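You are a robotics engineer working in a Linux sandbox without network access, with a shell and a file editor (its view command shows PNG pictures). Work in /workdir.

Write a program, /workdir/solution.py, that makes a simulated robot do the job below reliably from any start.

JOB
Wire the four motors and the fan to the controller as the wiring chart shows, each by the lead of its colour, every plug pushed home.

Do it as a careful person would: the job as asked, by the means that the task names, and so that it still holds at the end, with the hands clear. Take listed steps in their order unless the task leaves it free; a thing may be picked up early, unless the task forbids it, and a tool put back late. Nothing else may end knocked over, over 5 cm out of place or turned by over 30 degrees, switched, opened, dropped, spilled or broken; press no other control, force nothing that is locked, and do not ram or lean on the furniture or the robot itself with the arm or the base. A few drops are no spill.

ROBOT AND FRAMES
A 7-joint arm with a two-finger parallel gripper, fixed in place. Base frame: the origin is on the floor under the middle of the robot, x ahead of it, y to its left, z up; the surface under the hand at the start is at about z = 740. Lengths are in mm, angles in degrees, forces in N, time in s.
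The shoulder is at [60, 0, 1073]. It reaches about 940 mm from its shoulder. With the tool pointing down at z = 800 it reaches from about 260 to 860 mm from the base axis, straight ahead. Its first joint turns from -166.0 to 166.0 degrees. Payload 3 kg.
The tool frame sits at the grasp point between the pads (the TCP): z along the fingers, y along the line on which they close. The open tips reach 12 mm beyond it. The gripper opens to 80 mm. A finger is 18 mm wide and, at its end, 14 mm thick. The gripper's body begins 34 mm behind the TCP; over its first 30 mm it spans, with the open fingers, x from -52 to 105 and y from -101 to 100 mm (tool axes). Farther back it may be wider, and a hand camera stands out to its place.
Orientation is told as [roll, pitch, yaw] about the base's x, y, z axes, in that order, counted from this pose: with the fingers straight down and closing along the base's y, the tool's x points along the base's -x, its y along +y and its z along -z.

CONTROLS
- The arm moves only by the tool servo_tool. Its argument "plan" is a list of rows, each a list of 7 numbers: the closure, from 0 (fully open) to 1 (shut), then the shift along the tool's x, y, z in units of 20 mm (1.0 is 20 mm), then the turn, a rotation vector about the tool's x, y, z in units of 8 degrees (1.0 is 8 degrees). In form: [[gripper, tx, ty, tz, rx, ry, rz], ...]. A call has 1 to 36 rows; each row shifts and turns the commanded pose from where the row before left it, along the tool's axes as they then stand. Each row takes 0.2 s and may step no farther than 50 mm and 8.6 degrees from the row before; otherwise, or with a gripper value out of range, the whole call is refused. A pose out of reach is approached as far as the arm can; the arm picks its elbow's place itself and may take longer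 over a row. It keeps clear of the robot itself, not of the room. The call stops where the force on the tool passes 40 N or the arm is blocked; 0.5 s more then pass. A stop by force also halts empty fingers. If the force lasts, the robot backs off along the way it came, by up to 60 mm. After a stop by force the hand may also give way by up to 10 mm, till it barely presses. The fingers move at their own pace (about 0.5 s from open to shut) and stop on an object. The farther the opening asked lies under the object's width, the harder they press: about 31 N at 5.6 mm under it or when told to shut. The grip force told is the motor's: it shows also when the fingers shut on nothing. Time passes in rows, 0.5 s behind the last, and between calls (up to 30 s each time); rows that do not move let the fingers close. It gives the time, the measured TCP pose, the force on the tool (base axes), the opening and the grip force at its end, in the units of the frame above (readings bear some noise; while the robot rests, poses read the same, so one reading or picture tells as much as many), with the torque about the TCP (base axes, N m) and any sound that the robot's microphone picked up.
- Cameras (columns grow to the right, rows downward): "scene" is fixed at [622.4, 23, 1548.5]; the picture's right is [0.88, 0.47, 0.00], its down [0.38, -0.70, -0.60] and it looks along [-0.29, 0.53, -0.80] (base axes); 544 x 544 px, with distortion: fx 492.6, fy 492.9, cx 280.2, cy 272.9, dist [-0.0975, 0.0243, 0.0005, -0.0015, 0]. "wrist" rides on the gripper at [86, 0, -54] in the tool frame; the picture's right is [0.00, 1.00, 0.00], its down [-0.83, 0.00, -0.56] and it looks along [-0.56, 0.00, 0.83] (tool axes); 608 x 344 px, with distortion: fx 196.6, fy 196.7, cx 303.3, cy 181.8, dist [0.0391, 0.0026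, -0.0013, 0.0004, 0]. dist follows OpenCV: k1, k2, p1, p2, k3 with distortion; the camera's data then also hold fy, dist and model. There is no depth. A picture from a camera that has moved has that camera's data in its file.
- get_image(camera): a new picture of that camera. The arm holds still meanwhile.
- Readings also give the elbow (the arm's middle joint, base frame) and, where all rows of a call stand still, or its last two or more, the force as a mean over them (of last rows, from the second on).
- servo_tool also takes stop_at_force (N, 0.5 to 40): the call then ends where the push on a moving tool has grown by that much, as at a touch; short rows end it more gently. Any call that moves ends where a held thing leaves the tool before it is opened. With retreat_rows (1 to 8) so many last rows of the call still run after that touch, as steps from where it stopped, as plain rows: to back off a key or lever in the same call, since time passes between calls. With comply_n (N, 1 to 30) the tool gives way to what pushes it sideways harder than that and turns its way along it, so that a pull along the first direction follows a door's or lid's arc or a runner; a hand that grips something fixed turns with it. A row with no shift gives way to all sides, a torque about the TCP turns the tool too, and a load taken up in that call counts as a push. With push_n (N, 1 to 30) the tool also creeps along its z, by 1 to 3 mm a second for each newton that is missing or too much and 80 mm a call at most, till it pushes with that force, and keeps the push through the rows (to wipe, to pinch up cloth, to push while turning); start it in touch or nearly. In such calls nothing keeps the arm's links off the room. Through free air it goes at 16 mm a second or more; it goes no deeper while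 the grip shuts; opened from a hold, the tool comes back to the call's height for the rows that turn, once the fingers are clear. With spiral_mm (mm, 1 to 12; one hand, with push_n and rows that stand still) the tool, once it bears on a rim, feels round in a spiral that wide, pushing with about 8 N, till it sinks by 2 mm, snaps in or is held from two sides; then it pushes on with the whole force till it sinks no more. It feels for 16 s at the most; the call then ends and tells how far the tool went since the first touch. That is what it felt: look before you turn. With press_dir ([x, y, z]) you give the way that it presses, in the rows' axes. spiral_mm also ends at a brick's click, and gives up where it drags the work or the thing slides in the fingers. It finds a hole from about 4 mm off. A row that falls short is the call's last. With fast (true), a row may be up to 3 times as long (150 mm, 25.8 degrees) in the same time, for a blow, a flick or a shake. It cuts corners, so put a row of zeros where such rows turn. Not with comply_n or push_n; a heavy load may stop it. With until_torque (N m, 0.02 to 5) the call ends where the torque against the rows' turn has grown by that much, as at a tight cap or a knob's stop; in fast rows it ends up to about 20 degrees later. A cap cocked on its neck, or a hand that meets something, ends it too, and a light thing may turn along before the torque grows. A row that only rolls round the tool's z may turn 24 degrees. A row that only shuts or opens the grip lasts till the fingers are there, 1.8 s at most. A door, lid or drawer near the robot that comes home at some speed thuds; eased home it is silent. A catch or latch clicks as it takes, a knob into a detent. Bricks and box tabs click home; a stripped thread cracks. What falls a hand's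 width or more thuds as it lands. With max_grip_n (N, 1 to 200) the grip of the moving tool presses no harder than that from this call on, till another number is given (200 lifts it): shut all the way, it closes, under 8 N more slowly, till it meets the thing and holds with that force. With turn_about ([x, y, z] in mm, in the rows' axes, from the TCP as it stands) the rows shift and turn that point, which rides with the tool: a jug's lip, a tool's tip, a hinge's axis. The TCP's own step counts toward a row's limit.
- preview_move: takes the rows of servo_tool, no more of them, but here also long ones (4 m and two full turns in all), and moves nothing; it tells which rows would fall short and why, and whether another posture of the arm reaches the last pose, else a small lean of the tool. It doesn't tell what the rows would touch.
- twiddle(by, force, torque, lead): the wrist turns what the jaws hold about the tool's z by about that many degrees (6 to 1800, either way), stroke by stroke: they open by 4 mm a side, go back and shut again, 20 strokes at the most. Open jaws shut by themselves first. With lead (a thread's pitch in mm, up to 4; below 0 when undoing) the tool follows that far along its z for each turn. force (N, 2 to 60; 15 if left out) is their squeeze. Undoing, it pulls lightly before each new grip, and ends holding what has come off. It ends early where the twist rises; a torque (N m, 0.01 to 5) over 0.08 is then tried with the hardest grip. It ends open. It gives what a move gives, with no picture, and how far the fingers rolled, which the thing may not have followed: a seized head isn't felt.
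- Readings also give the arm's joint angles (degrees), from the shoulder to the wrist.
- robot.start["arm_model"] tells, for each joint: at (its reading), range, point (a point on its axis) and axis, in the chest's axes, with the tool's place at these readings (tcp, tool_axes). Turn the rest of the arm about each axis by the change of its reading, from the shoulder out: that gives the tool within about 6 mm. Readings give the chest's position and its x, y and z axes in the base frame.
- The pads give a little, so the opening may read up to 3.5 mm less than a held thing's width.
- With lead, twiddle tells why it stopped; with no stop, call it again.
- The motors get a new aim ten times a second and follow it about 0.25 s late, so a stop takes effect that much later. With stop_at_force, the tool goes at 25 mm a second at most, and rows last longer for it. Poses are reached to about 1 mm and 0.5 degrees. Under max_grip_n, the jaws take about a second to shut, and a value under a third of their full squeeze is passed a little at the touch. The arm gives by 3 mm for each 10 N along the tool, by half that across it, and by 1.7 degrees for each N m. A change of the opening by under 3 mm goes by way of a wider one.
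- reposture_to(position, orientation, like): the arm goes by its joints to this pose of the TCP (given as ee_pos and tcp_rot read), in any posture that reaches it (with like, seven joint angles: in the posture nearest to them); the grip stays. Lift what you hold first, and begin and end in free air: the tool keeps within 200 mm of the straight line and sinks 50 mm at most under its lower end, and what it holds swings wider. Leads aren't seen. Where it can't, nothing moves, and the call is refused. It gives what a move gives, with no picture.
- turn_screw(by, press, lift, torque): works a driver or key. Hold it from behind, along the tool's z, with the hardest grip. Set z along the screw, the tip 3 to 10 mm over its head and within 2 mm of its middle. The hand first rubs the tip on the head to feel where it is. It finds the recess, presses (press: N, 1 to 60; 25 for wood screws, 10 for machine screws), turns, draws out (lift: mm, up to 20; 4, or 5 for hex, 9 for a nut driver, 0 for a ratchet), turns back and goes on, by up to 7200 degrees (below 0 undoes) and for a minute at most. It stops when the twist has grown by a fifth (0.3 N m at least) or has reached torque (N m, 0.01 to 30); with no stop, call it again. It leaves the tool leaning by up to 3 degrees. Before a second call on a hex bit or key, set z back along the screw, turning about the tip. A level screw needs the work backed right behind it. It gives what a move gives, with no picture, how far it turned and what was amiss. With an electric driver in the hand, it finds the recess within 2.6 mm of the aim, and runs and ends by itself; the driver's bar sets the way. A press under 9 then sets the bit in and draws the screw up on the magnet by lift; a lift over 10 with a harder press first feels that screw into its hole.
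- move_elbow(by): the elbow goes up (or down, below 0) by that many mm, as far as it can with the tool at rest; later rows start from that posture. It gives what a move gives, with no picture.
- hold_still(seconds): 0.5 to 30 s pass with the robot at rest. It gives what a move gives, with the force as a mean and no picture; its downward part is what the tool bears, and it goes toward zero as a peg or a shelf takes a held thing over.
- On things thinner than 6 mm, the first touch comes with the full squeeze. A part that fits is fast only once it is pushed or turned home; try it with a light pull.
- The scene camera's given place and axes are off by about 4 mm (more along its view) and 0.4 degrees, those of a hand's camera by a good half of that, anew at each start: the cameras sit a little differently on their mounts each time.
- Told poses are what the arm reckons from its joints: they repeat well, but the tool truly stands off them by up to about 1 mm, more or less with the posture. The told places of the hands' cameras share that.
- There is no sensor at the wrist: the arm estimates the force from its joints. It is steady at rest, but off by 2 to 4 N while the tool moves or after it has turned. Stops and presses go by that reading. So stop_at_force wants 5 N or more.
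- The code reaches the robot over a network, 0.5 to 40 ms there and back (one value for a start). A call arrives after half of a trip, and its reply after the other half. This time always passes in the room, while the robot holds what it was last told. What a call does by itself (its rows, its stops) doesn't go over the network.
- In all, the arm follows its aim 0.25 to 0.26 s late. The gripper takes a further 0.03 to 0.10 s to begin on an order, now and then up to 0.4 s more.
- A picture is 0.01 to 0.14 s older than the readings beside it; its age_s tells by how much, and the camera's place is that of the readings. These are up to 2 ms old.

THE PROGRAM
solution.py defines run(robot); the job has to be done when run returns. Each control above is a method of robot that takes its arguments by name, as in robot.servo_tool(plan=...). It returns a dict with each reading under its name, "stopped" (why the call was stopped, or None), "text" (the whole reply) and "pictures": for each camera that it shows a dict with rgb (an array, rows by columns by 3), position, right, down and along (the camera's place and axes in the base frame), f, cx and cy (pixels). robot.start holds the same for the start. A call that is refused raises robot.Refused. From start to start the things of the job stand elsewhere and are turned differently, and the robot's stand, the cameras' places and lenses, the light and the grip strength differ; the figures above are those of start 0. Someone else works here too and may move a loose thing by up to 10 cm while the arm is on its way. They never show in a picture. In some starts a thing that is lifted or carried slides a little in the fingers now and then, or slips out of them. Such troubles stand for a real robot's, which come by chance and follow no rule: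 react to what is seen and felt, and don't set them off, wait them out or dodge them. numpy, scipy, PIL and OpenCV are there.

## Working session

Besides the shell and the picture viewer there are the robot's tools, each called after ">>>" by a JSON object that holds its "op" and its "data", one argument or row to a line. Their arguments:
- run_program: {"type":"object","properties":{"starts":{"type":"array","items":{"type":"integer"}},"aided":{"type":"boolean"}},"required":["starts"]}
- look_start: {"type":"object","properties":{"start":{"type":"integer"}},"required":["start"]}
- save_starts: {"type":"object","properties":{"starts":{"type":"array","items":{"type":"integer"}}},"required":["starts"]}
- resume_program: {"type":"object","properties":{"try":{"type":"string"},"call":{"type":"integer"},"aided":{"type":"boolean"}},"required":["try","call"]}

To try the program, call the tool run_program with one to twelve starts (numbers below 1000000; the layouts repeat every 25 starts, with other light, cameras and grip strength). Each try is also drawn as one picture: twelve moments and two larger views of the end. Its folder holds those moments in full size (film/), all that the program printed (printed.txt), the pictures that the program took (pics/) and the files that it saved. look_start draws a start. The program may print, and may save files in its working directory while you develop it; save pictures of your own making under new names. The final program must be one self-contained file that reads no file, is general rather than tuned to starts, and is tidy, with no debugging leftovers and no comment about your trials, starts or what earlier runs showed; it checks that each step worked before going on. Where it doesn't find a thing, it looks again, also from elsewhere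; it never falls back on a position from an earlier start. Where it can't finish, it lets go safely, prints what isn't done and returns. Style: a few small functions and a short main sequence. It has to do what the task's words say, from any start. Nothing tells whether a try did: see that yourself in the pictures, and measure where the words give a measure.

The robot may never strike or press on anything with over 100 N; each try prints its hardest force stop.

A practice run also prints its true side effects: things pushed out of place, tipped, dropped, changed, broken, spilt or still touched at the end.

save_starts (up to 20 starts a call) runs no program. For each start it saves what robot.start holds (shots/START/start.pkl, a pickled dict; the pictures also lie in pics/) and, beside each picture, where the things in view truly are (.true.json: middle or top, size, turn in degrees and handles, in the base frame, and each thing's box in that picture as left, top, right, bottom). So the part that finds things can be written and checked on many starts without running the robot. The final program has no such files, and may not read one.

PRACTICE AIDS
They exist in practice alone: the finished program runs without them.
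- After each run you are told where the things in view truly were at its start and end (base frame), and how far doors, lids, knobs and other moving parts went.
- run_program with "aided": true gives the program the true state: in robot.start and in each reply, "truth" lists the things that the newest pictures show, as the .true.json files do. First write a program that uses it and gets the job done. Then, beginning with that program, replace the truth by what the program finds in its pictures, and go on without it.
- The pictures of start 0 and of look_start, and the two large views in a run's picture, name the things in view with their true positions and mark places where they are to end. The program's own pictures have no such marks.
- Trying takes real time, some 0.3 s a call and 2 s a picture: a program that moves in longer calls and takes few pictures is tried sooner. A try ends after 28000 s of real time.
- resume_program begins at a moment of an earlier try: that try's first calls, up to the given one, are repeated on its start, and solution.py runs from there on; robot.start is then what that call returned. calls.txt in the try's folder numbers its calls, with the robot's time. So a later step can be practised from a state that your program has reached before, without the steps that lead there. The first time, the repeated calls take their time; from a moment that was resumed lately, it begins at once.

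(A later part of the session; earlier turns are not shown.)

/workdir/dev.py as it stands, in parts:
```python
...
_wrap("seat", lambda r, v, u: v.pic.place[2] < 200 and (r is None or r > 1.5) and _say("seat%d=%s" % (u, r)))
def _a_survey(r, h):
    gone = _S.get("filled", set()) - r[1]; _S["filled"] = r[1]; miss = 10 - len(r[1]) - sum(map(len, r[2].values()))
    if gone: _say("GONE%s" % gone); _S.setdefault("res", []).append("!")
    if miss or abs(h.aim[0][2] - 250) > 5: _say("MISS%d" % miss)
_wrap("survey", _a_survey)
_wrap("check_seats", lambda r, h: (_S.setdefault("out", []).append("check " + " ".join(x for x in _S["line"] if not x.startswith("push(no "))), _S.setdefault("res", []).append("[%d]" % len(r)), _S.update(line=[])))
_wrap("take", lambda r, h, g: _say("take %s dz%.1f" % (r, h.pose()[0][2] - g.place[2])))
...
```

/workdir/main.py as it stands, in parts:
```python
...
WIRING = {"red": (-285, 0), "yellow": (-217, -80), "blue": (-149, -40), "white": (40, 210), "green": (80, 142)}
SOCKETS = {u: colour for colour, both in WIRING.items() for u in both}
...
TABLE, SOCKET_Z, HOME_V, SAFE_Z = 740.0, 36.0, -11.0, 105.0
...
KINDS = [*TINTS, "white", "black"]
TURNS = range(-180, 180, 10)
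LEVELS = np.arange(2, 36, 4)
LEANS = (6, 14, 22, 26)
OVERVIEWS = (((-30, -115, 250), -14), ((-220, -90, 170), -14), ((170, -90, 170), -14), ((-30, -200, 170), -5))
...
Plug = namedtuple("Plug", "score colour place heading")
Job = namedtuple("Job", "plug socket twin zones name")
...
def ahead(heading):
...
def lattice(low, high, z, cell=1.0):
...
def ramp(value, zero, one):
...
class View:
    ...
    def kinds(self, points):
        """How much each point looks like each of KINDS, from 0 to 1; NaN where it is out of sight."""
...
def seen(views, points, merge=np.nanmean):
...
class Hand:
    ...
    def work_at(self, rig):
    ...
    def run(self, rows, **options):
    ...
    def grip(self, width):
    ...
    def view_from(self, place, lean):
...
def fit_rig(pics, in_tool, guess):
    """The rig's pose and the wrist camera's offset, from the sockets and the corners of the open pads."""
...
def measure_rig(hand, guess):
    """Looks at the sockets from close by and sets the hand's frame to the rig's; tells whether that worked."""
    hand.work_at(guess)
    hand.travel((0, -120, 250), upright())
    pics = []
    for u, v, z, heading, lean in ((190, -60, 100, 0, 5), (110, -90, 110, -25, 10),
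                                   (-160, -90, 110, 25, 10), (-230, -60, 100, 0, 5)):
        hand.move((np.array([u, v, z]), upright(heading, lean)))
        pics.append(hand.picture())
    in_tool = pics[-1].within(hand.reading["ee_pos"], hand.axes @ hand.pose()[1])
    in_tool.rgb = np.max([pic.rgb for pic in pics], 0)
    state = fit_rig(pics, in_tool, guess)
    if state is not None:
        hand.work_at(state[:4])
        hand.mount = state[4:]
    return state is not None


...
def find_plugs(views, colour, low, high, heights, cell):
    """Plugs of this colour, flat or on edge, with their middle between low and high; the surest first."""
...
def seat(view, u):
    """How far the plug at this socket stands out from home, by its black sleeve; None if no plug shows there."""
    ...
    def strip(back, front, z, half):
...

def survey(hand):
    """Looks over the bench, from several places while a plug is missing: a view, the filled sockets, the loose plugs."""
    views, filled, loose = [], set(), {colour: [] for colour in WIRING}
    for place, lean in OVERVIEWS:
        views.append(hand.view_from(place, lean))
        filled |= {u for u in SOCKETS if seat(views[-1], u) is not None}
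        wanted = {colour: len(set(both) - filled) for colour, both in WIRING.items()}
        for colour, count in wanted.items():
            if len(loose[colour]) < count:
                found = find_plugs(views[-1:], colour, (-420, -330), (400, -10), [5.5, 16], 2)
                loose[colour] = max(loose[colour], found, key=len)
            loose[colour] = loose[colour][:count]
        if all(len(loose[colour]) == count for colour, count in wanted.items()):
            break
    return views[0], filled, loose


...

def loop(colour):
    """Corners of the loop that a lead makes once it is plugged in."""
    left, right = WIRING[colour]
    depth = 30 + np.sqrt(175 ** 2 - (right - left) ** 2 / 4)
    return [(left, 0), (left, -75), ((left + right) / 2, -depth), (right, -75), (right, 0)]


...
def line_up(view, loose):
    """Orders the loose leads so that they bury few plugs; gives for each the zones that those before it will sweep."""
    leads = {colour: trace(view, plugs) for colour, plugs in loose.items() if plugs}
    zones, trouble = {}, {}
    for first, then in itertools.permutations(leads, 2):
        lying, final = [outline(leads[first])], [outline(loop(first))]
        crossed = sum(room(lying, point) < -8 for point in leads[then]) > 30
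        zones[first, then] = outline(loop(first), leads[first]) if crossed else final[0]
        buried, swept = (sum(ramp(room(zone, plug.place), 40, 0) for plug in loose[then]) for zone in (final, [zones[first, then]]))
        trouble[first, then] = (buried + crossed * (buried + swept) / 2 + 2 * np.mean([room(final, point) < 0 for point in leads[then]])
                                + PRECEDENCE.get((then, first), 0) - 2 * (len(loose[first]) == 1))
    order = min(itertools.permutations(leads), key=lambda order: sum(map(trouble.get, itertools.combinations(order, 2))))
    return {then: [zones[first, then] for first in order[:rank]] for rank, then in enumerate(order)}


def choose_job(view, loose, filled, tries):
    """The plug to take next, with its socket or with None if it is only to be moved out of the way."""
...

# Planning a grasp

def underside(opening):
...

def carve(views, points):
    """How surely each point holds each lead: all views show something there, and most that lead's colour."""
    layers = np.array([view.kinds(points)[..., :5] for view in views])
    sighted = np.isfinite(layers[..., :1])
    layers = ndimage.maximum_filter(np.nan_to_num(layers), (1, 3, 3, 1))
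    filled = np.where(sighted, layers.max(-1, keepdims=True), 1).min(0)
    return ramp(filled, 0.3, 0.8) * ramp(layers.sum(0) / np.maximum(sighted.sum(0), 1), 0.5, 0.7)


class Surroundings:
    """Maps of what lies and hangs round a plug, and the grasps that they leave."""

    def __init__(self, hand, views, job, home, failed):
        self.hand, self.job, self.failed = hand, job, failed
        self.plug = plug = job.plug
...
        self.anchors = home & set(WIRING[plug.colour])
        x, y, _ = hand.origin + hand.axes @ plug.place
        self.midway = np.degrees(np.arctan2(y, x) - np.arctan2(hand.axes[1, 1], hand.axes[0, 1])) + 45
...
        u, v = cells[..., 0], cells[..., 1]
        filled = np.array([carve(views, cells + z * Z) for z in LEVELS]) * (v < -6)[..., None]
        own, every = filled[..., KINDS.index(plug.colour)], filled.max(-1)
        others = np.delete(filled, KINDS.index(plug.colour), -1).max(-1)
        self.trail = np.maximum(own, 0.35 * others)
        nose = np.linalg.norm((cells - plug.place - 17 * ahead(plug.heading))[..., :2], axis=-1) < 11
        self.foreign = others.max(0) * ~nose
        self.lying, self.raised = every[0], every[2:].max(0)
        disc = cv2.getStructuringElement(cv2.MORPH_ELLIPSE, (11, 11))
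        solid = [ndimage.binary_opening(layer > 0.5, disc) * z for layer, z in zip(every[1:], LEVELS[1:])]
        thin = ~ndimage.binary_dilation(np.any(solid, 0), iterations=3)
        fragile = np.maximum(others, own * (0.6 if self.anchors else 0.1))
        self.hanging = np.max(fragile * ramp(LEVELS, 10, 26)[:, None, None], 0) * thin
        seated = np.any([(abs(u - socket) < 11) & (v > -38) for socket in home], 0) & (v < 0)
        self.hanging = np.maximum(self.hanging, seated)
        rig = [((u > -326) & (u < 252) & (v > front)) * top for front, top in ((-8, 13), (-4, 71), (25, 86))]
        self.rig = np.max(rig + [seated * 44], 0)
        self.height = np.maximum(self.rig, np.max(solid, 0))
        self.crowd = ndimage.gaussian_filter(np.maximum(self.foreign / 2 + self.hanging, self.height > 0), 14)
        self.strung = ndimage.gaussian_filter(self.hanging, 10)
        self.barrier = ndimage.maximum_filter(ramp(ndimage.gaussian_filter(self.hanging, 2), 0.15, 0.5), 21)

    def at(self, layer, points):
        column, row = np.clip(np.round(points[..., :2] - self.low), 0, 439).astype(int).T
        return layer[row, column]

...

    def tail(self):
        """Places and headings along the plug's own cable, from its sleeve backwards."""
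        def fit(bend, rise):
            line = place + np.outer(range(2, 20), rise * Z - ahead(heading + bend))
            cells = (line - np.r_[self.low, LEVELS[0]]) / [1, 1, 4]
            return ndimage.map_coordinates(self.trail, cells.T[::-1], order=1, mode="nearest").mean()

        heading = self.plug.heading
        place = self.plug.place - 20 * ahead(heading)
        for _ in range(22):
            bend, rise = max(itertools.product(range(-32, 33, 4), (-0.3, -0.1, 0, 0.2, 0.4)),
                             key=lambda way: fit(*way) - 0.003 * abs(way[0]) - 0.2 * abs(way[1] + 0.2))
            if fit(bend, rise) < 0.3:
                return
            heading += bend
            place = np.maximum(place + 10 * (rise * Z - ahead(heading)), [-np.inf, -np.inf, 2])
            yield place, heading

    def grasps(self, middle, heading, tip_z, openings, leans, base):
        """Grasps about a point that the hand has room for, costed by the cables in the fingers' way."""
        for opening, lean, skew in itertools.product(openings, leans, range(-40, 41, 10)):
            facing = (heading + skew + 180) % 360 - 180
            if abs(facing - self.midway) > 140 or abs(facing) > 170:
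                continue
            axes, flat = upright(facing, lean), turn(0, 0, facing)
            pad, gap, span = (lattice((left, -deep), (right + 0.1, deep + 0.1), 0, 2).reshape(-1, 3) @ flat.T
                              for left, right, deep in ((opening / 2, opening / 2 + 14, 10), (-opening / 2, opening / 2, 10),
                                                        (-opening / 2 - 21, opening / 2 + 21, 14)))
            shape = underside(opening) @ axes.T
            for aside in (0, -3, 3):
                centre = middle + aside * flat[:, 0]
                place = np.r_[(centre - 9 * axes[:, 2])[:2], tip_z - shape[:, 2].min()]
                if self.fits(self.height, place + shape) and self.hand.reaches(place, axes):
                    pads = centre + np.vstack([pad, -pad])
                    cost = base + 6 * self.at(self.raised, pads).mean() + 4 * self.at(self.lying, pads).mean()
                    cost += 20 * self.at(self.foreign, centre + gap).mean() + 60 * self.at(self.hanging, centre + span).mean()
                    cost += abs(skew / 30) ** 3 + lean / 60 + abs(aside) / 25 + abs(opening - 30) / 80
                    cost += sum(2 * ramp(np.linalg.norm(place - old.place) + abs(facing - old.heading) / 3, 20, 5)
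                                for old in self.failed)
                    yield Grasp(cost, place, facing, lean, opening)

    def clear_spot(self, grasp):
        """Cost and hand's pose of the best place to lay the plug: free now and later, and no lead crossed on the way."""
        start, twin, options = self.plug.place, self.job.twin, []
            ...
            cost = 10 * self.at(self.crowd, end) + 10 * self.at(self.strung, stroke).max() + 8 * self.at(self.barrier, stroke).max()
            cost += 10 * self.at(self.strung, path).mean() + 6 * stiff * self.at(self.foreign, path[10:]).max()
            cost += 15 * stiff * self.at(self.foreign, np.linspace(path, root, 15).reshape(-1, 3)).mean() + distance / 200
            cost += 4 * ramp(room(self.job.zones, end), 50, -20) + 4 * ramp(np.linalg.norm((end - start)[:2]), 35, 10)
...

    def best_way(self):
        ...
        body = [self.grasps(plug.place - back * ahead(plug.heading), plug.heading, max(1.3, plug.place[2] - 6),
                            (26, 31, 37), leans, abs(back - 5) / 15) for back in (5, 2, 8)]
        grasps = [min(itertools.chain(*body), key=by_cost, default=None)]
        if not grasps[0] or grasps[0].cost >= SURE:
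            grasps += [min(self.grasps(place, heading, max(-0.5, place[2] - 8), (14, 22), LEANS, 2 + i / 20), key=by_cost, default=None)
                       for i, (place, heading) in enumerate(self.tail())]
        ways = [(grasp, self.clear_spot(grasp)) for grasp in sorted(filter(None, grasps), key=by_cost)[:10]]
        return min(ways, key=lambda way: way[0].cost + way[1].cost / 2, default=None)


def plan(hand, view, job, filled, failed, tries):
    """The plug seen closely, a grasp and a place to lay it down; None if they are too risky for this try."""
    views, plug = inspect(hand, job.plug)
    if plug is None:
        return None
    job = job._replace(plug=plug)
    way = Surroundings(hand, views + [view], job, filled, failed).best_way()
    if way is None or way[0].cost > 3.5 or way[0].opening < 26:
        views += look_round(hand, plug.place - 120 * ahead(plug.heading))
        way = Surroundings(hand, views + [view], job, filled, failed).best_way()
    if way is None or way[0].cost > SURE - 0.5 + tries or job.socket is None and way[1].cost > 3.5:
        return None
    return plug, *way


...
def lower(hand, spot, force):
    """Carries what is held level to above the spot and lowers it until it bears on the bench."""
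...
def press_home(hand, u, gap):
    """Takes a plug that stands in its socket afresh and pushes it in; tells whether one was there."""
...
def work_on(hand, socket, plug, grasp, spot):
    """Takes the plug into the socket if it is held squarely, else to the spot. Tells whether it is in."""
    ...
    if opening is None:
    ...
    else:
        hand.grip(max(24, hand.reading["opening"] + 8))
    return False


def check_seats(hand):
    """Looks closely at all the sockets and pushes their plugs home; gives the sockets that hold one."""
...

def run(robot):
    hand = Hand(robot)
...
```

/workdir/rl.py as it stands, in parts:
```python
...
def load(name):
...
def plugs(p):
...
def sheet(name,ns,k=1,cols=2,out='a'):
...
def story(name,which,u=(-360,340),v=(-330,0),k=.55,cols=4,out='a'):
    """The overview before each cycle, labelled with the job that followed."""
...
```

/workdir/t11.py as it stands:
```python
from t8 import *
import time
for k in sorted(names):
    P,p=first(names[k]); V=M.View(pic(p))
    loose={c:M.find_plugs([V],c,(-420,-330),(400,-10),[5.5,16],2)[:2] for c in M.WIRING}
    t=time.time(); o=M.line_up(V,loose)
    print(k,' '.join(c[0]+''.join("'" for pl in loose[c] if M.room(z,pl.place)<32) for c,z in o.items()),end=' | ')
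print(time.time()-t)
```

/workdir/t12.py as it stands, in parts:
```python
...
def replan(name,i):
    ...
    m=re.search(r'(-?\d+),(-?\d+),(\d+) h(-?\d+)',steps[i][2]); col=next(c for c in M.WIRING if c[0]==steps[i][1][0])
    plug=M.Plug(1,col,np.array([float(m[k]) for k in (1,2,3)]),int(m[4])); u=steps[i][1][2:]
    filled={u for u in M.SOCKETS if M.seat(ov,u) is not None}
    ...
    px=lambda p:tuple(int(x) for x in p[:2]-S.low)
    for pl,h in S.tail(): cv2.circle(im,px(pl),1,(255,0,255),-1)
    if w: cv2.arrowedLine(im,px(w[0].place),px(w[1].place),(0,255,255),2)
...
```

View /workdir/tmp/a.png

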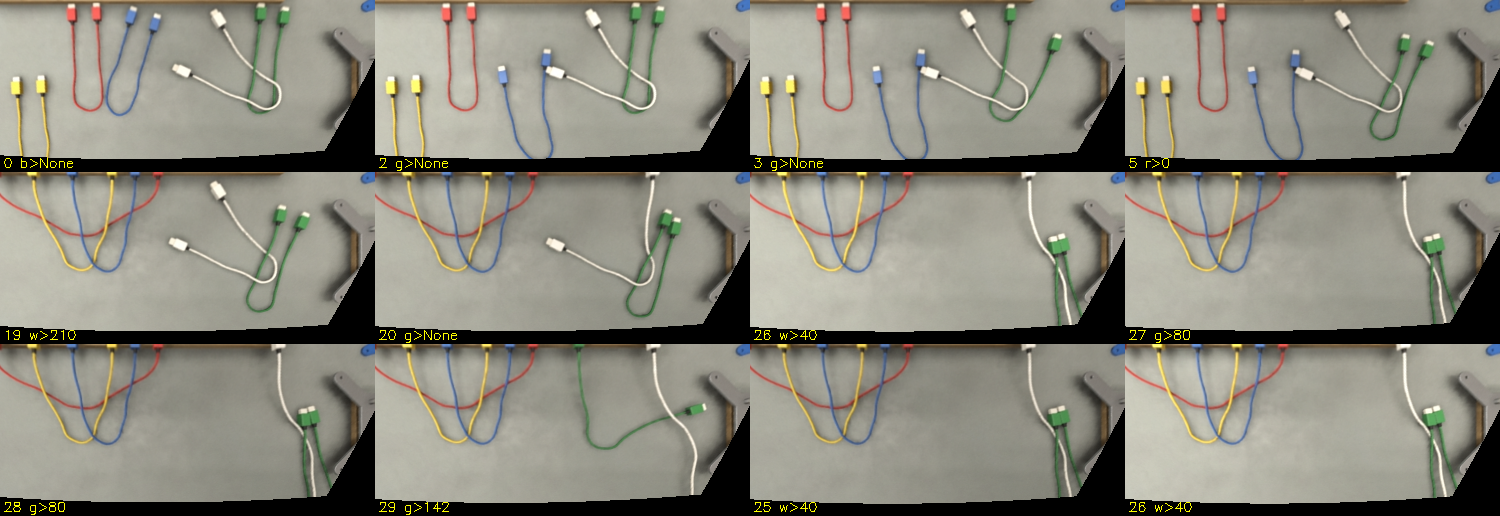

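```bash
cd /workdir && python - <<'E'
from rl import *
L,P=load('018_start181')
for n in range(85,96):
    print(n,P[n-1]['tag'][1:3],[(c[0],np.round(p).tolist()) for c,p,*_ in plugs(P[n-1]) if c in('white',)])
i0=L.index(P[91]) if False else [i for i,l in enumerate(L) if l is P[91]][0]
for l in L[i0+1:i0+10]:
    if l['kind']=='run': print(l['pose'][0],l['width'],l['opts'],l['text'][:0],[x for x in l['text'].split('\n') if 'sound' in x.lower() or 'stopp' in x.lower() or 'opening' in x.lower()])
S=[l for l in open('runs/018_start196/steps.txt') if l.startswith('c') and not l.startswith('check')]
idx=[i for i,l in enumerate(S) if 'skip' not in l]
for i in idx[3:15]: print(i,S[i].strip().split(' ',2)[2][:140])
story('018_start196',idx[3:14]+[idx[-1]+1],u=(-340,340),k=.55,cols=4)
E
```

```text
85 ['view_from', 'look_round'] [('w', [45.0, -140.0, 5.0]), ('w', [121.0, -37.0, 5.0])]
86 ['view_from', 'survey'] [('w', [49.0, -140.0, 5.0]), ('w', [210.0, -11.0, 36.0])]
87 ['view_from', 'look_round'] [('w', [49.0, -140.0, 5.0]), ('w', [210.0, -11.0, 36.0])]
88 ['view_from', 'look_round'] [('w', [49.0, -140.0, 5.0]), ('w', [210.0, -11.0, 36.0])]
89 ['view_from', 'look_round'] [('w', [49.0, -140.0, 5.0]), ('w', [210.0, -11.0, 36.0])]
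90 ['view_from', 'look_round'] [('w', [49.0, -140.0, 5.0]), ('w', [210.0, -11.0, 36.0])]
91 ['view_from', 'look_round'] [('w', [49.0, -140.0, 5.0]), ('w', [210.0, -11.0, 36.0])]
92 ['view_from', 'look_round'] [('w', [49.0, -140.0, 5.0]), ('w', [210.0, -11.0, 36.0])]
93 ['view_from', 'survey'] [('w', [322.0, -371.0, -34.0]), ('w', [211.0, -12.0, 36.0])]
94 ['view_from', 'look_round'] [('w', [322.0, -371.0, -34.0]), ('w', [211.0, -12.0, 36.0])]
95 ['view_from', 'look_round'] [('w', [322.0, -371.0, -34.0]), ('w', [211.0, -12.0, 36.0])]
[ 210.8 -190.9  104.7] 14 {}  ['opening: 14.1']
[ 210.7 -190.5   41.7] 14 {}  ['opening: 14.1']
[ 210.9 -190.4   12.7] 14 {'stop_at_force': 9}  ['opening: 14.1']
[ 210.9 -190.4   12.7] 0 {}  ['opening: 2.6']
[ 210.8 -191.    22.1] 0 {}  ['opening: 2.6']
[ 292.1 -271.8   22.8] 0 {'stop_at_force': 8}  ['opening: 2.6']
[ 291.9 -271.3   15.2] 0 {'stop_at_force': 8}  ['opening: 2.6']
[ 292.  -271.3   14.1] 24 {}  ['opening: 23.5']
[ -31.1 -114.2  249.6] 24 {}  ['opening: 23.5']
5 w>210 21,-79,6 h-30 s0.83 err 2,0,-1/-3 t89/11 G0.1(k0 l6 o31) take 15.3 dz-0.5 push(snap 210,-15,44) OK
8 w>40 -35,-26,6 h30 s0.80 err -1,-1,0/3 G0.7(k-20 l26 o31) spot2.8 take 15.3 dz0.0 push(snap 40,-19,46) OK
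11 r>0 -39,-136,6 h90 s0.77 err 0,1,0/-9 G1.3(k20 l6 o26) spot5.5 take 15.5 dz1.7 push(snap -0,-20,47) OK
14 r>-285 -72,-159,6 h80 s0.85 err -0,-1,0/3 G0.2(k0 l14 o31) take 15.5 dz-0.4 push(snap -285,-16,43) OK
15 b>None -53,-77,6 h60 s0.88 err 0,0,-1/0 t86/14 G4.2(k-30 l6 o37) spot3.3 G3.8(k-30 l6 o37) take 15.5 dz2.5 down -82,-203,14 --
16 y>-80 MISS0 STOP(3: the held thing left the tool; the commanded pose is now t@-245,-99,104) -246,-143,6 h-30 s0.84 err 1,1,0/2 G0.1(k0 l6 o3
17 b>None -269,-89,9 h40 s0.87 err -1,-0,1/-3 t90/15 G2.8(k62 l6 o14) L47 G2.6(k60 l6 o14) L46 take 3.1 dz2.6 down -300,-235,14 --
18 b>None -290,-225,9 h50 s0.87 err 0,-1,1/-2 t94/17 G0.3(k-10 l6 o26) take 15.5 dz-0.4 down -319,-103,14 --
19 y>-217 -321,-204,6 h100 s0.84 err -0,-1,0/0 G0.1(k0 l6 o31) take 15.3 dz-0.7 push(snap -218,-17,43) OK
21 b>-149 -315,-103,6 h20 s0.89 err 0,-0,-1/-2 t90/12 G0.1(k0 l6 o31) take 15.5 dz-0.3 push(snap -150,-18,45) OK
25 g>80 MISS0 102,-149,6 h20 s0.89 err -0,0,0/-3 G0.1(k0 l6 o31) take 15.5 dz0.1 STOP(8: the held thing left the tool; the commanded pose is no
26 g>80 102,-147,6 h20 s0.88 err -0,-1,0/3 G1.6(k20 l6 o31) take 15.5 dz1.2 push(snap 80,-19,46) OK
```

View /workdir/tmp/a.png

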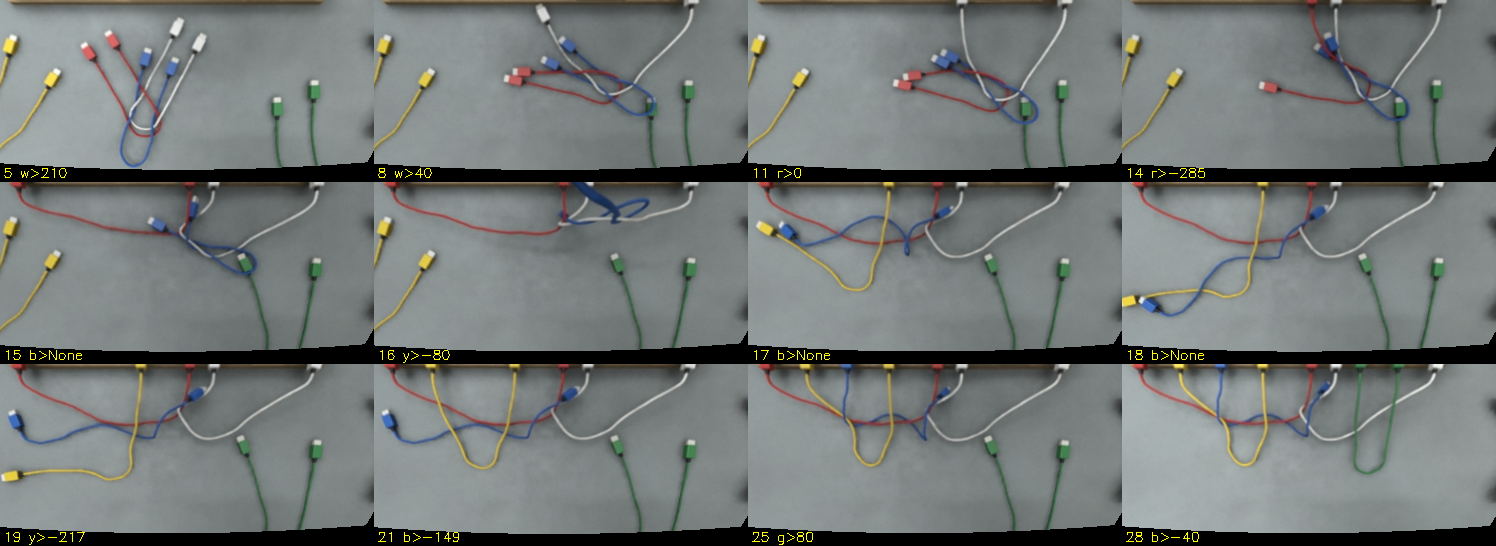

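```bash
cd /workdir && sed -n '17,17p;21,31p;78,82p' runs/018_start196/steps.txt | cut -c1-330; python - <<'E'
from rl import *
L,P=load('018_start196')
print([(c[0],np.round(p).tolist(),h,t,z) for c,p,h,t,z in plugs(P[-5]) if c=='blue'])
S=[l for l in open('runs/018_start196/steps.txt') if l.startswith('c') and not l.startswith('check')]
n=int(S[30].split()[1][1:]); sheet('018_start196',[n-2,n-1,n,n-3],k=1,cols=2)
E
```

```text
c255 p94 y>-80 MISS0 STOP(3: the held thing left the tool; the commanded pose is now t@-245,-99,104) -246,-143,6 h-30 s0.84 err 1,1,0/2 G0.1(k0 l6 o31) take 15.3 dz-0.0 push(snap -81,-16,45) OK
c322 p116 b>-40 13,-65,31 h-60 s0.69 err 2,-1,-0/-26 t78/27 G7.0(k30 l6 o26) G7.1(k20 l6 o26) --skip
c337 p120 b>-149 -315,-103,6 h20 s0.89 err 0,-0,-1/-2 t90/12 G0.1(k0 l6 o31) take 15.5 dz-0.3 push(snap -150,-18,45) OK
c349 p126 b>-40 MISS0 lost 4,-50,6 --skip
c361 p132 b>-40 MISS0 lost 4,-48,6 --skip
c373 p138 b>-40 MISS0 lost 4,-48,6 --skip
c392 p144 g>80 MISS0 102,-149,6 h20 s0.89 err -0,0,0/-3 G0.1(k0 l6 o31) take 15.5 dz0.1 STOP(8: the held thing left the tool; the commanded pose is now t@82,-89,64) down 157,-169,14 --
c407 p148 g>80 102,-147,6 h20 s0.88 err -0,-1,0/3 G1.6(k20 l6 o31) take 15.5 dz1.2 push(snap 80,-19,46) OK
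c422 p152 g>142 244,-137,6 h-60 s0.87 err -0,0,0/5 G0.1(k0 l6 o31) take 15.3 dz-0.5 push(snap 142,-17,44) OK
c430 p156 b>-40 lost 26,-44,6 --skip
c438 p160 b>-40 lost 26,-44,6 --skip
c446 p164 b>-40 lost 28,-42,6 --skip
c822 p352 b>-40 lost 28,-44,6 --skip
c830 p356 b>-40 lost 28,-44,6 --skip
c838 p360 b>-40 lost 26,-44,6 --skip
check seat-40=None seat210=2.5

[('b', [24.0, -48.0, 17.0], 28.0, 51, 40.0), ('b', [-150.0, -11.0, 36.0], 0.0, 89, 12.0)]
```

View /workdir/tmp/a.png

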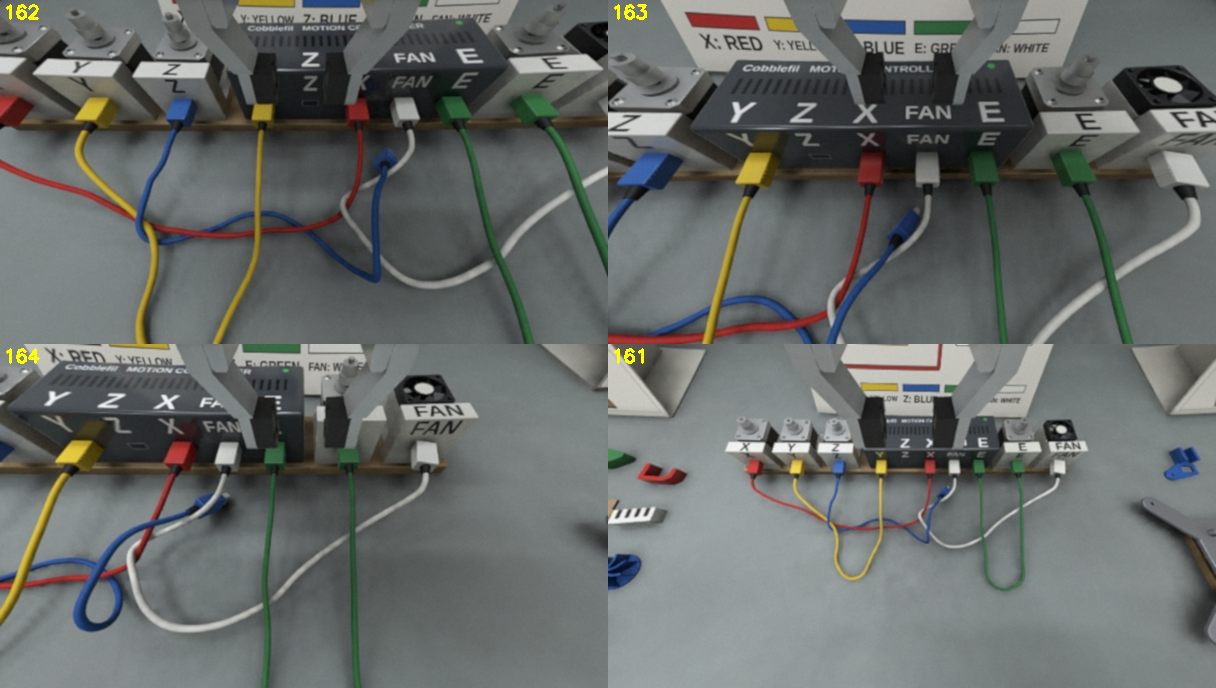

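```bash
cd /workdir && cp main.py main_v5a.py && python - <<'E'
s=open('main.py').read()
def rep(a,b):
    global s
    assert s.count(a)==1,(s.count(a),a); s=s.replace(a,b)
rep("LEVELS = np.arange(2, 36, 4)","LEVELS = np.arange(2, 60, 4)")
rep('''    state = fit_rig(pics, in_tool, guess)
    if state is not None:
        hand.work_at(state[:4])
        hand.mount = state[4:]
    return state is not None
''','''    for u, v in itertools.product((0, -24, 24), (0, -20)):
        state = fit_rig(pics, in_tool, guess + np.r_[hand.axes @ [u, v, 0], 0])
        if state is not None:
            hand.work_at(state[:4])
            hand.mount = state[4:]
            return True
    return False
''')
a=s.index('def survey(hand):'); b=s.index('def loop(colour):')
s=s[:a]+'''def survey(hand, home):
    """Looks over the bench, from several places while a plug is missing: a view, the filled sockets, the loose plugs."""
    views, shown, filled, loose = [], set(), set(), {colour: [] for colour in WIRING}
    for place, lean in OVERVIEWS:
        views.append(hand.view_from(place, lean))
        new = {u for u in SOCKETS if u not in shown and seat(views[-1], u) is not None}
        shown |= new
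        filled |= {u for u in new if u in home or press_home(hand, u, 2)}
        wanted = {colour: len(set(both) - filled) for colour, both in WIRING.items()}
        for colour, count in wanted.items():
            if len(loose[colour]) < count:
                found = find_plugs(views[-1:], colour, (-420, -330), (400, -10), [5.5, 16], 2)
                loose[colour] = max(loose[colour], found, key=len)
            loose[colour] = loose[colour][:count]
        if all(len(loose[colour]) == count for colour, count in wanted.items()):
            break
    return views[0], filled, loose


def trace(view, colour):
    """The points of the bench that a lead covers, and the middle between its sockets if it doesn't show."""
    cells = lattice((-440, -310), (400, -10), 3, 2)
    covered = seen([view], cells)[..., KINDS.index(colour)] > 0.3
    parts = ndimage.label(ndimage.binary_dilation(covered, iterations=6))[0] * covered
    if not covered.any():
        return np.array([[np.mean(WIRING[colour]), -100]])
    return cells[parts == np.bincount(parts[covered]).argmax()][:, :2]


'''+s[b:]
rep("trace(view, plugs) for","trace(view, colour) for")
rep('''# Planning a grasp
''','''def stray_job(view, u):
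    """For a socket whose plug shows nowhere: the far end of its lead stands in for the plug."""
    points = trace(view, SOCKETS[u])
    end = points[np.linalg.norm(points - [sum(WIRING[SOCKETS[u]]) - u, 0], axis=1).argmax()]
    return Job(Plug(0, SOCKETS[u], np.r_[end, 5.5], 180), u, None, [], u)


# Planning a grasp
''')
rep('''        filled = np.array([carve(views, cells + z * Z) for z in LEVELS]) * (v < -6)[..., None]
        own, every''','''        filled = np.array([carve(views, cells + z * Z) * (v < min(-6, 9 - 0.6 * z))[..., None] for z in LEVELS])
        self.own, every''')
rep("        self.trail = np.maximum(own, 0.35 * others)\n","")
rep("np.maximum(others, own *","np.maximum(others, self.own *")
a=s.index('    def tail(self):'); b=s.index('    def grasps(self')
s=s[:a]+'''    def cable(self):
        """Places and headings, 10 mm apart, along the plug's end of its cable."""
        plug, flat, taken = self.plug, self.own.max(0), []
        half = ndimage.distance_transform_edt(flat > 0.5)
        ends = [np.array([u, -40, 30]) for u in self.anchors] + [self.job.twin.place for _ in self.job[2:3] if _]
        for row, column in np.argwhere((half >= 2) & (half < 5) & (half >= ndimage.maximum_filter(half, 3))):
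            place = np.r_[self.low + [column, row], np.average(LEVELS, weights=self.own[:, row, column] ** 2)]
            reach = np.linalg.norm(place - plug.place)
            if (28 < reach < 210 and all(np.linalg.norm(place - end) > min(reach - 5, 110) for end in ends)
                    and all(np.linalg.norm(place - other) > 10 for other in taken)):
                taken.append(place)
                fit, heading = max((self.at(flat, place + np.outer(range(-10, 11), ahead(heading))).mean(), heading)
                                   for heading in TURNS if ahead(heading) @ (plug.place - place) >= 0)
                if fit > 0.75:
                    yield place, heading

'''+s[b:]
rep('''[self.job.twin.place for _ in self.job[2:3] if _]''','''[twin.place for twin in [self.job.twin] if twin]''')
rep('''                            (26, 31, 37), leans, abs(back - 5) / 15) for back in (5, 2, 8)]''','''                            (26, 31, 37), leans, abs(back - 5) / 15) for back in (5, 2, 8) if plug.score]''')
rep('''            grasps += [min(self.grasps(place, heading, max(-0.5, place[2] - 8), (14, 22), LEANS, 2 + i / 20), key=by_cost, default=None)
                       for i, (place, heading) in enumerate(self.tail())]
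''','''            for place, heading in self.cable():
                base = 2 + np.linalg.norm(place - plug.place) / 200
                on_cable = self.grasps(place, heading, max(-0.5, place[2] - 8), (14, 22), LEANS[::2], base)
                grasps.append(min(on_cable, key=by_cost, default=None))
''')
rep('''    if plug is None:
        return None
    job = job._replace(plug=plug)
''','''    if plug is None and (job.socket is None or tries < 2):
        return None
    job = job._replace(plug=plug or job.plug._replace(score=0))
''')
rep("    return plug, *way","    return job.plug, *way")
rep("plug.place - 120 * ahead(plug.heading))\n        way","job.plug.place - 120 * ahead(job.plug.heading))\n        way")
rep('hand.grip(max(24, hand.reading["opening"] + 8))','hand.grip(max(32 if on_body else 24, hand.reading["opening"] + 10))')
a=s.index('def check_seats(hand):'); b=s.index('def run(robot):')
s=s[:a]+'''def check_seats(hand, home):
    """Looks closely at the sockets and, if all hold a plug, pushes each once more; gives the sockets that are filled."""
    gaps = {u: 2 for u in home}
    for group in ((-285, -217, -149), (-80, -40, 0, 40), (80, 142, 210)):
        view = hand.view_from((np.mean(group), -10, SAFE_Z), -5)
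        gaps.update({u: gap for u in group if (gap := seat(view, u)) is not None})
    if len(gaps) < len(SOCKETS):
        return set(gaps)
    return {u for u, gap in sorted(gaps.items()) if press_home(hand, u, max(gap, 0)) or gap < 1.5}


def wire(hand):
    """Plugs in one plug after another, looking afresh each time; gives the sockets that end with a plug home."""
    home, tries, failed = set(), Counter(), []
    for _ in range(90):
        view, home, loose = survey(hand, home)
        job = choose_job(view, loose, home, tries)
        if job is None:
            filled, home = home, check_seats(hand, home)
            if len(home) == len(SOCKETS):
                return home
            empty = set(SOCKETS) - home - filled
            if not empty:
                continue
            job = stray_job(view, min(empty, key=tries.__getitem__))
        way = plan(hand, view, job, home, failed, tries[job.name])
        tries[job.name] += 1 if way else 2
        if way and work_on(hand, job.socket, *way):
            home.add(job.socket)
            failed.clear()
        elif way:
            failed.append(way[1])
    return check_seats(hand, survey(hand, home)[1])


'''+s[b:]
open('main.py','w').write(s)
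s=open('dev.py').read()
rep("def _a_survey(r, h):","def _a_survey(r, h, home):"); rep('"check_seats", lambda r, h:','"check_seats", lambda r, h, home:')
open('dev.py','w').write(s)
s=open('t12.py').read()
rep("S.tail()","S.cable()")
rep("""m=re.search(r'(-?\\d+),(-?\\d+),(\\d+) h(-?\\d+)',steps[i][2]);""","""m=re.search(r'(-?\\d+),(-?\\d+),(\\d+) h(-?\\d+)',steps[i][2]); sc=int(bool(m)); m=m or re.search(r'lost (-?\\d+),(-?\\d+),(\\d)',steps[i][2]);""")
rep("M.Plug(1,col,","M.Plug(sc,col,"); rep("int(m[4]))","int(m[4]) if sc else 0)")
open('t12.py','w').write(s)
E
python t11.py; python t12.py 016_start146:{10,12,22,53} 018_start196:{20,30} 018_start181:{20,24}; python t13.py 018_start188 >/dev/null; python t12.py 016_start146:{10,12,22,53} 018_start196:{20,30} 018_start181:{20,24} > /dev/null
```

```text
0 r y' b' w g' | 1 r b'' y'' w g' | 2 r y'' b w g'' | 3 r y b'' w g' | 4 r y'' b' w g'' | 5 r b'' y' w g'' | 6 r y b'' w g'' | 7 r y'' b'' g w'' | 8 r b'' y' w g'' | 9 r b'' y w g' | 10 r b'' y w g' | 11 r y' b'' g w | 12 r y'' b'' w g' | 13 r y b'' w g'' | 14 r y'' b' w g' | 15 w r b'' y' g' | 16 r y'' b' w' g' | 17 r y b'' g w'' | 18 r b'' y'' w g' | 19 r y b'' w g' | 20 r b'' y w' g'' | 21 w r b'' y' g' | 22 r b'' y' w g' | 23 r y'' b'' w g'' | 24 r b'' y'' w g'' | 0.12196731567382812
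10 b>None 3 ('G3.8', array([-147.2, -190.4,   12.6]), 22, 'spot1.1', array([ -44.7, -293. ,   14.4])) t 4.5 1.1
12 w>None 3 ('G3.2', array([ -26.8, -143.9,   58.9]), 22, 'spot1.7', array([  10.7, -283.9,   14.4])) t 5.9 1.0
22 b>-149 6 ('G3.2', array([-170.6, -192.7,   12.4]), 22, 'spot1.2', array([-144.7, -289.3,   14.4])) t 8.3 1.9
53 b>-149 6 ('G7.2', array([-98.1, -97.6,  16. ]), 37, 'spot7.7', array([-151.2, -111.8,   16.2])) t 7.2 0.6
20 b>-40 6 ('G4.0', array([ -78.9, -135. ,   20.1]), 14, 'spot1.3', array([-116.4, -275.1,   14.4])) t 7.1 0.7
30 b>-40 3 ('G17.2', array([ -13.9, -135. ,   37.4]), 14, 'spot2.8', array([  23.6, -275.1,   14.4])) t 4.0 0.6
20 g>None 6 ('G2.6', array([ 266.3, -162.3,   12.4]), 22, 'spot1.0', array([ 231.3, -222.9,   14.4])) t 6.5 1.5
24 w>40 3 ('G4.0', array([ 254.1, -138.7,   16.9]), 22, 'spot2.2', array([ 180.5, -181.2,   14.4])) t 4.5 0.7
```

View /workdir/tmp/a.png

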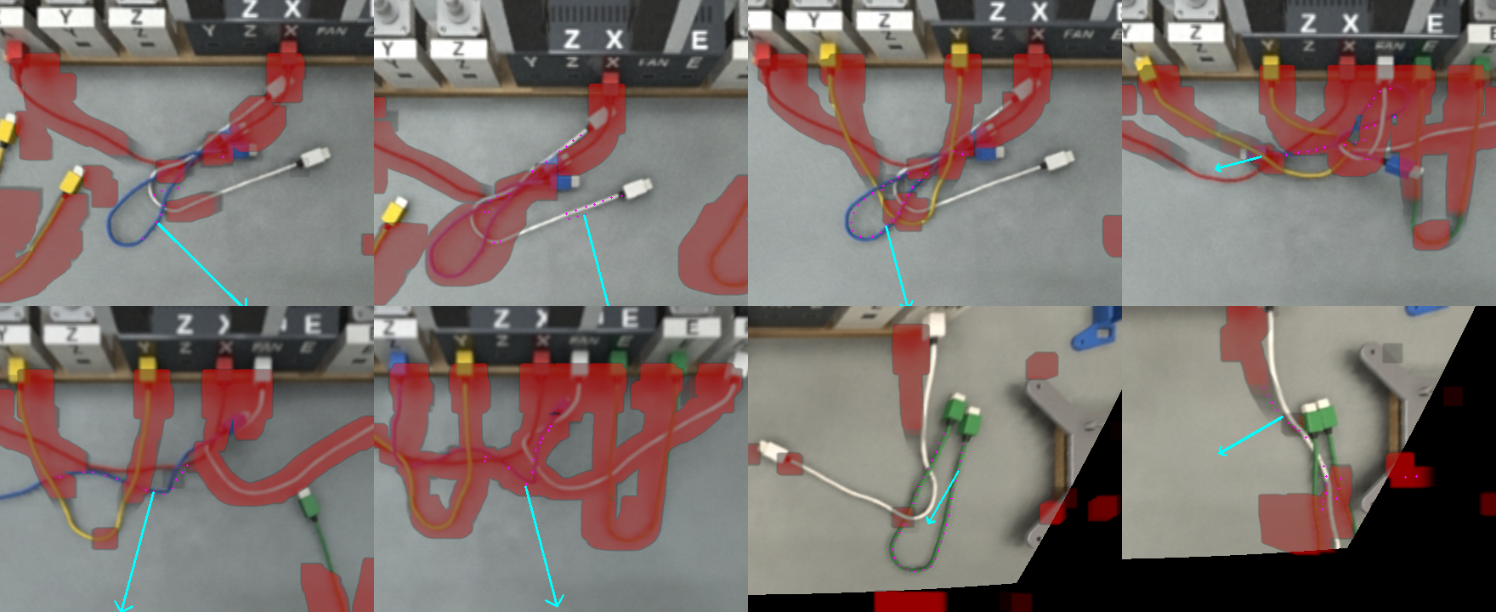

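```bash
cd /workdir && python - <<'E'
s=open('main.py').read()
def rep(a,b):
    global s
    assert s.count(a)==1,(s.count(a),a); s=s.replace(a,b)
a=s.index('def carve(views, points):'); b=s.index('    def at(self, layer, points):')
s=s[:a]+'''def carve(views, points):
    """How surely each point holds each lead: all views show something there, and most that lead's colour."""
    layers = np.array([view.kinds(points)[..., :5] for view in views])
    sighted = np.isfinite(layers[..., :1])
    layers = ndimage.maximum_filter(np.nan_to_num(layers), (1, 3, 3, 1))
    filled = np.where(sighted, layers.max(-1, keepdims=True), 1).min(0)
    v, z, count = points[..., 1:2], points[..., 2:], sighted.sum(0)
    trusted = (v < np.minimum(-6, 9 - 0.6 * z)) & (count > z / 20 + 0.6)
    return ramp(filled, 0.3, 0.8) * ramp(layers.sum(0) / np.maximum(count, 1), 0.5, 0.7) * trusted


class Surroundings:
    """Maps of what lies and hangs round a plug, and the grasps that they leave."""

    def __init__(self, hand, views, job, home, failed):
        self.hand, self.job, self.failed = hand, job, failed
        self.plug = plug = job.plug
        self.low = (plug.place - 60 * ahead(plug.heading))[:2] - 220
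        self.anchors = home & set(WIRING[plug.colour])
        x, y, _ = hand.origin + hand.axes @ plug.place
        self.midway = np.degrees(np.arctan2(y, x) - np.arctan2(hand.axes[1, 1], hand.axes[0, 1])) + 45
        cells = lattice(self.low, self.low + 439.5, 0)
        u, v = cells[..., 0], cells[..., 1]
        filled = np.array([carve(views, cells + z * Z) for z in LEVELS])
        self.own, every = filled[..., KINDS.index(plug.colour)], filled.max(-1)
        nose = np.linalg.norm((cells - plug.place - 17 * ahead(plug.heading))[..., :2], axis=-1) < 11
        others = np.delete(filled, KINDS.index(plug.colour), -1).max(-1) * ~nose

        disc = cv2.getStructuringElement(cv2.MORPH_ELLIPSE, (11, 11))
        solid = np.max([ndimage.binary_opening(layer > 0.5, disc) * z for layer, z in zip(every[1:], LEVELS[1:])], 0)
        seated = np.any([(abs(u - socket) < 11) & (v > -38) for socket in home], 0) & (v < 0)
        rig = [((u > -326) & (u < 252) & (v > front)) * top for front, top in ((-8, 13), (-4, 71), (25, 86))]
        self.rig = np.max(rig + [seated * 44], 0)
        self.height = np.maximum(self.rig, solid)

        # One map for each level that the fingertips may come down to.
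        thin, levels = ~ndimage.binary_dilation(solid, iterations=3), range(len(LEVELS) - 2)
        self.underfoot = [4 * every[k] + 6 * every[k + 2:].max(0) for k in levels]
        self.foreign = [others[k:].max(0) for k in levels]
        self.hanging = [np.maximum(np.max(others.T * ramp(LEVELS - LEVELS[k], 8, 24), -1).T * thin, seated) for k in levels]

        self.crowd = ndimage.gaussian_filter(np.maximum(self.foreign[0] / 2 + self.hanging[0], self.height > 0), 14)
        self.strung = ndimage.gaussian_filter(self.hanging[0], 10)
        self.barrier = ndimage.maximum_filter(ramp(ndimage.gaussian_filter(self.hanging[0], 2), 0.15, 0.5), 21)

'''+s[b:]
rep('''        for opening, lean, skew in itertools.product(openings, leans, range(-40, 41, 10)):
''','''        k = int(np.clip(tip_z // 4 - 1, 0, len(self.foreign) - 1))
        for opening, lean, skew in itertools.product(openings, leans, range(-40, 41, 10)):
''')
rep('''                    pads = centre + np.vstack([pad, -pad])
                    cost = base + 6 * self.at(self.raised, pads).mean() + 4 * self.at(self.lying, pads).mean()
                    cost += 20 * self.at(self.foreign, centre + gap).mean() + 60 * self.at(self.hanging, centre + span).mean()
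''','''                    cost = base + self.at(self.underfoot[k], centre + np.vstack([pad, -pad])).mean()
                    cost += 20 * self.at(self.foreign[k], centre + gap).mean()
                    cost += 60 * self.at(self.hanging[k], centre + span).mean()
''')
rep("self.at(self.foreign, path[10:])","self.at(self.foreign[0], path[10:])"); rep("self.at(self.foreign, np.linspace(path","self.at(self.foreign[0], np.linspace(path")
open('main.py','w').write(s)
E
python t12.py 016_start146:{10,12,22,53} 018_start196:{20,30} 018_start181:{20,24}
cat > t15.py <<'E'
from t12 import *
import io,contextlib,random
random.seed(1); items=[]
for d in sorted(glob.glob('runs/01[568]_*')):
    n=os.path.basename(d); S=[l for l in open(d+'/steps.txt') if re.match(r'c\d+ p',l)]
    for i,l in enumerate(S):
        m=re.search(r' (-?\d+),(-?\d+),(\d+) h.*?G(\d+\.\d)',l)
        if m and l.strip().endswith('OK') and int(m[2])>-50: items.append((n,i,m[4],m[2]))
random.shuffle(items)
for n,i,g,v in items[:14]:
    f=io.StringIO()
    with contextlib.redirect_stdout(f): replan(n,i)
    print(n[4:],'v',v,'was',g,'now',re.search(r"G[\d.]+|None t",f.getvalue())[0],re.search(r"\), (\d+),",f.getvalue())[1],end=' | ')
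E
python t15.py
```

```text
10 b>None 3 ('G2.8', array([-166.8, -159.5,   42.9]), 22, 'spot1.0', array([-269.3, -262. ,   14.4])) t 3.8 0.6
12 w>None 3 ('G2.9', array([ -69.8, -152. ,   12.8]), 22, 'spot1.8', array([ -32.2, -292.1,   14.4])) t 3.7 0.9
22 b>-149 6 ('G3.1', array([-170.6, -192.7,   12.4]), 22, 'spot1.1', array([-170.6, -292.7,   14.4])) t 6.3 0.9
53 b>-149 6 ('G6.5', array([-98.1, -97.6,  16. ]), 37, 'spot4.8', array([-138.1,  -97.6,   16.2])) t 6.3 0.4
20 b>-40 6 ('G2.6', array([ -39.4, -103.8,   52.9]), 22, 'spot2.1', array([ -11.9, -151.4,   14.4])) t 6.0 0.7
30 b>-40 3 ('G6.3', array([ -13.9, -135. ,   37.4]), 14, 'spot2.2', array([ -13.9, -280. ,   14.4])) t 4.0 0.6
20 g>None 6 ('G2.6', array([ 266.3, -162.3,   12.4]), 22, 'spot1.0', array([ 231.3, -222.9,   14.4])) t 6.9 1.2
24 w>40 3 ('G2.7', array([ 254.1, -138.7,   16.9]), 22, 'spot0.7', array([ 201. , -152.9,   14.4])) t 3.7 0.6
start196 v -26 was 0.7 now G0.7 31 | start146 v -41 was 2.0 now G2.0 31 | start131 v -49 was 0.1 now G0.1 31 | start131 v -39 was 0.3 now G0.3 31 | start181 v -25 was 0.4 now G0.4 31 | start112 v -41 was 0.3 now G0.3 31 | start118 v -39 was 0.7 now G0.7 31 | start206 v -37 was 0.7 now G0.7 31 | start121 v -37 was 0.9 now G0.8 31 | start160 v -46 was 1.5 now G1.5 31 | start131 v -25 was 0.7 now G0.9 31 | start206 v -27 was 0.7 now G0.7 31 | start156 v -26 was 0.4 now G0.4 31 | start129 v -40 was 0.4 now G0.4 31 | 
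```

```bash
cd /workdir && python mk.py && cp main.py main_v5b.py
```

```text
(no output)
```

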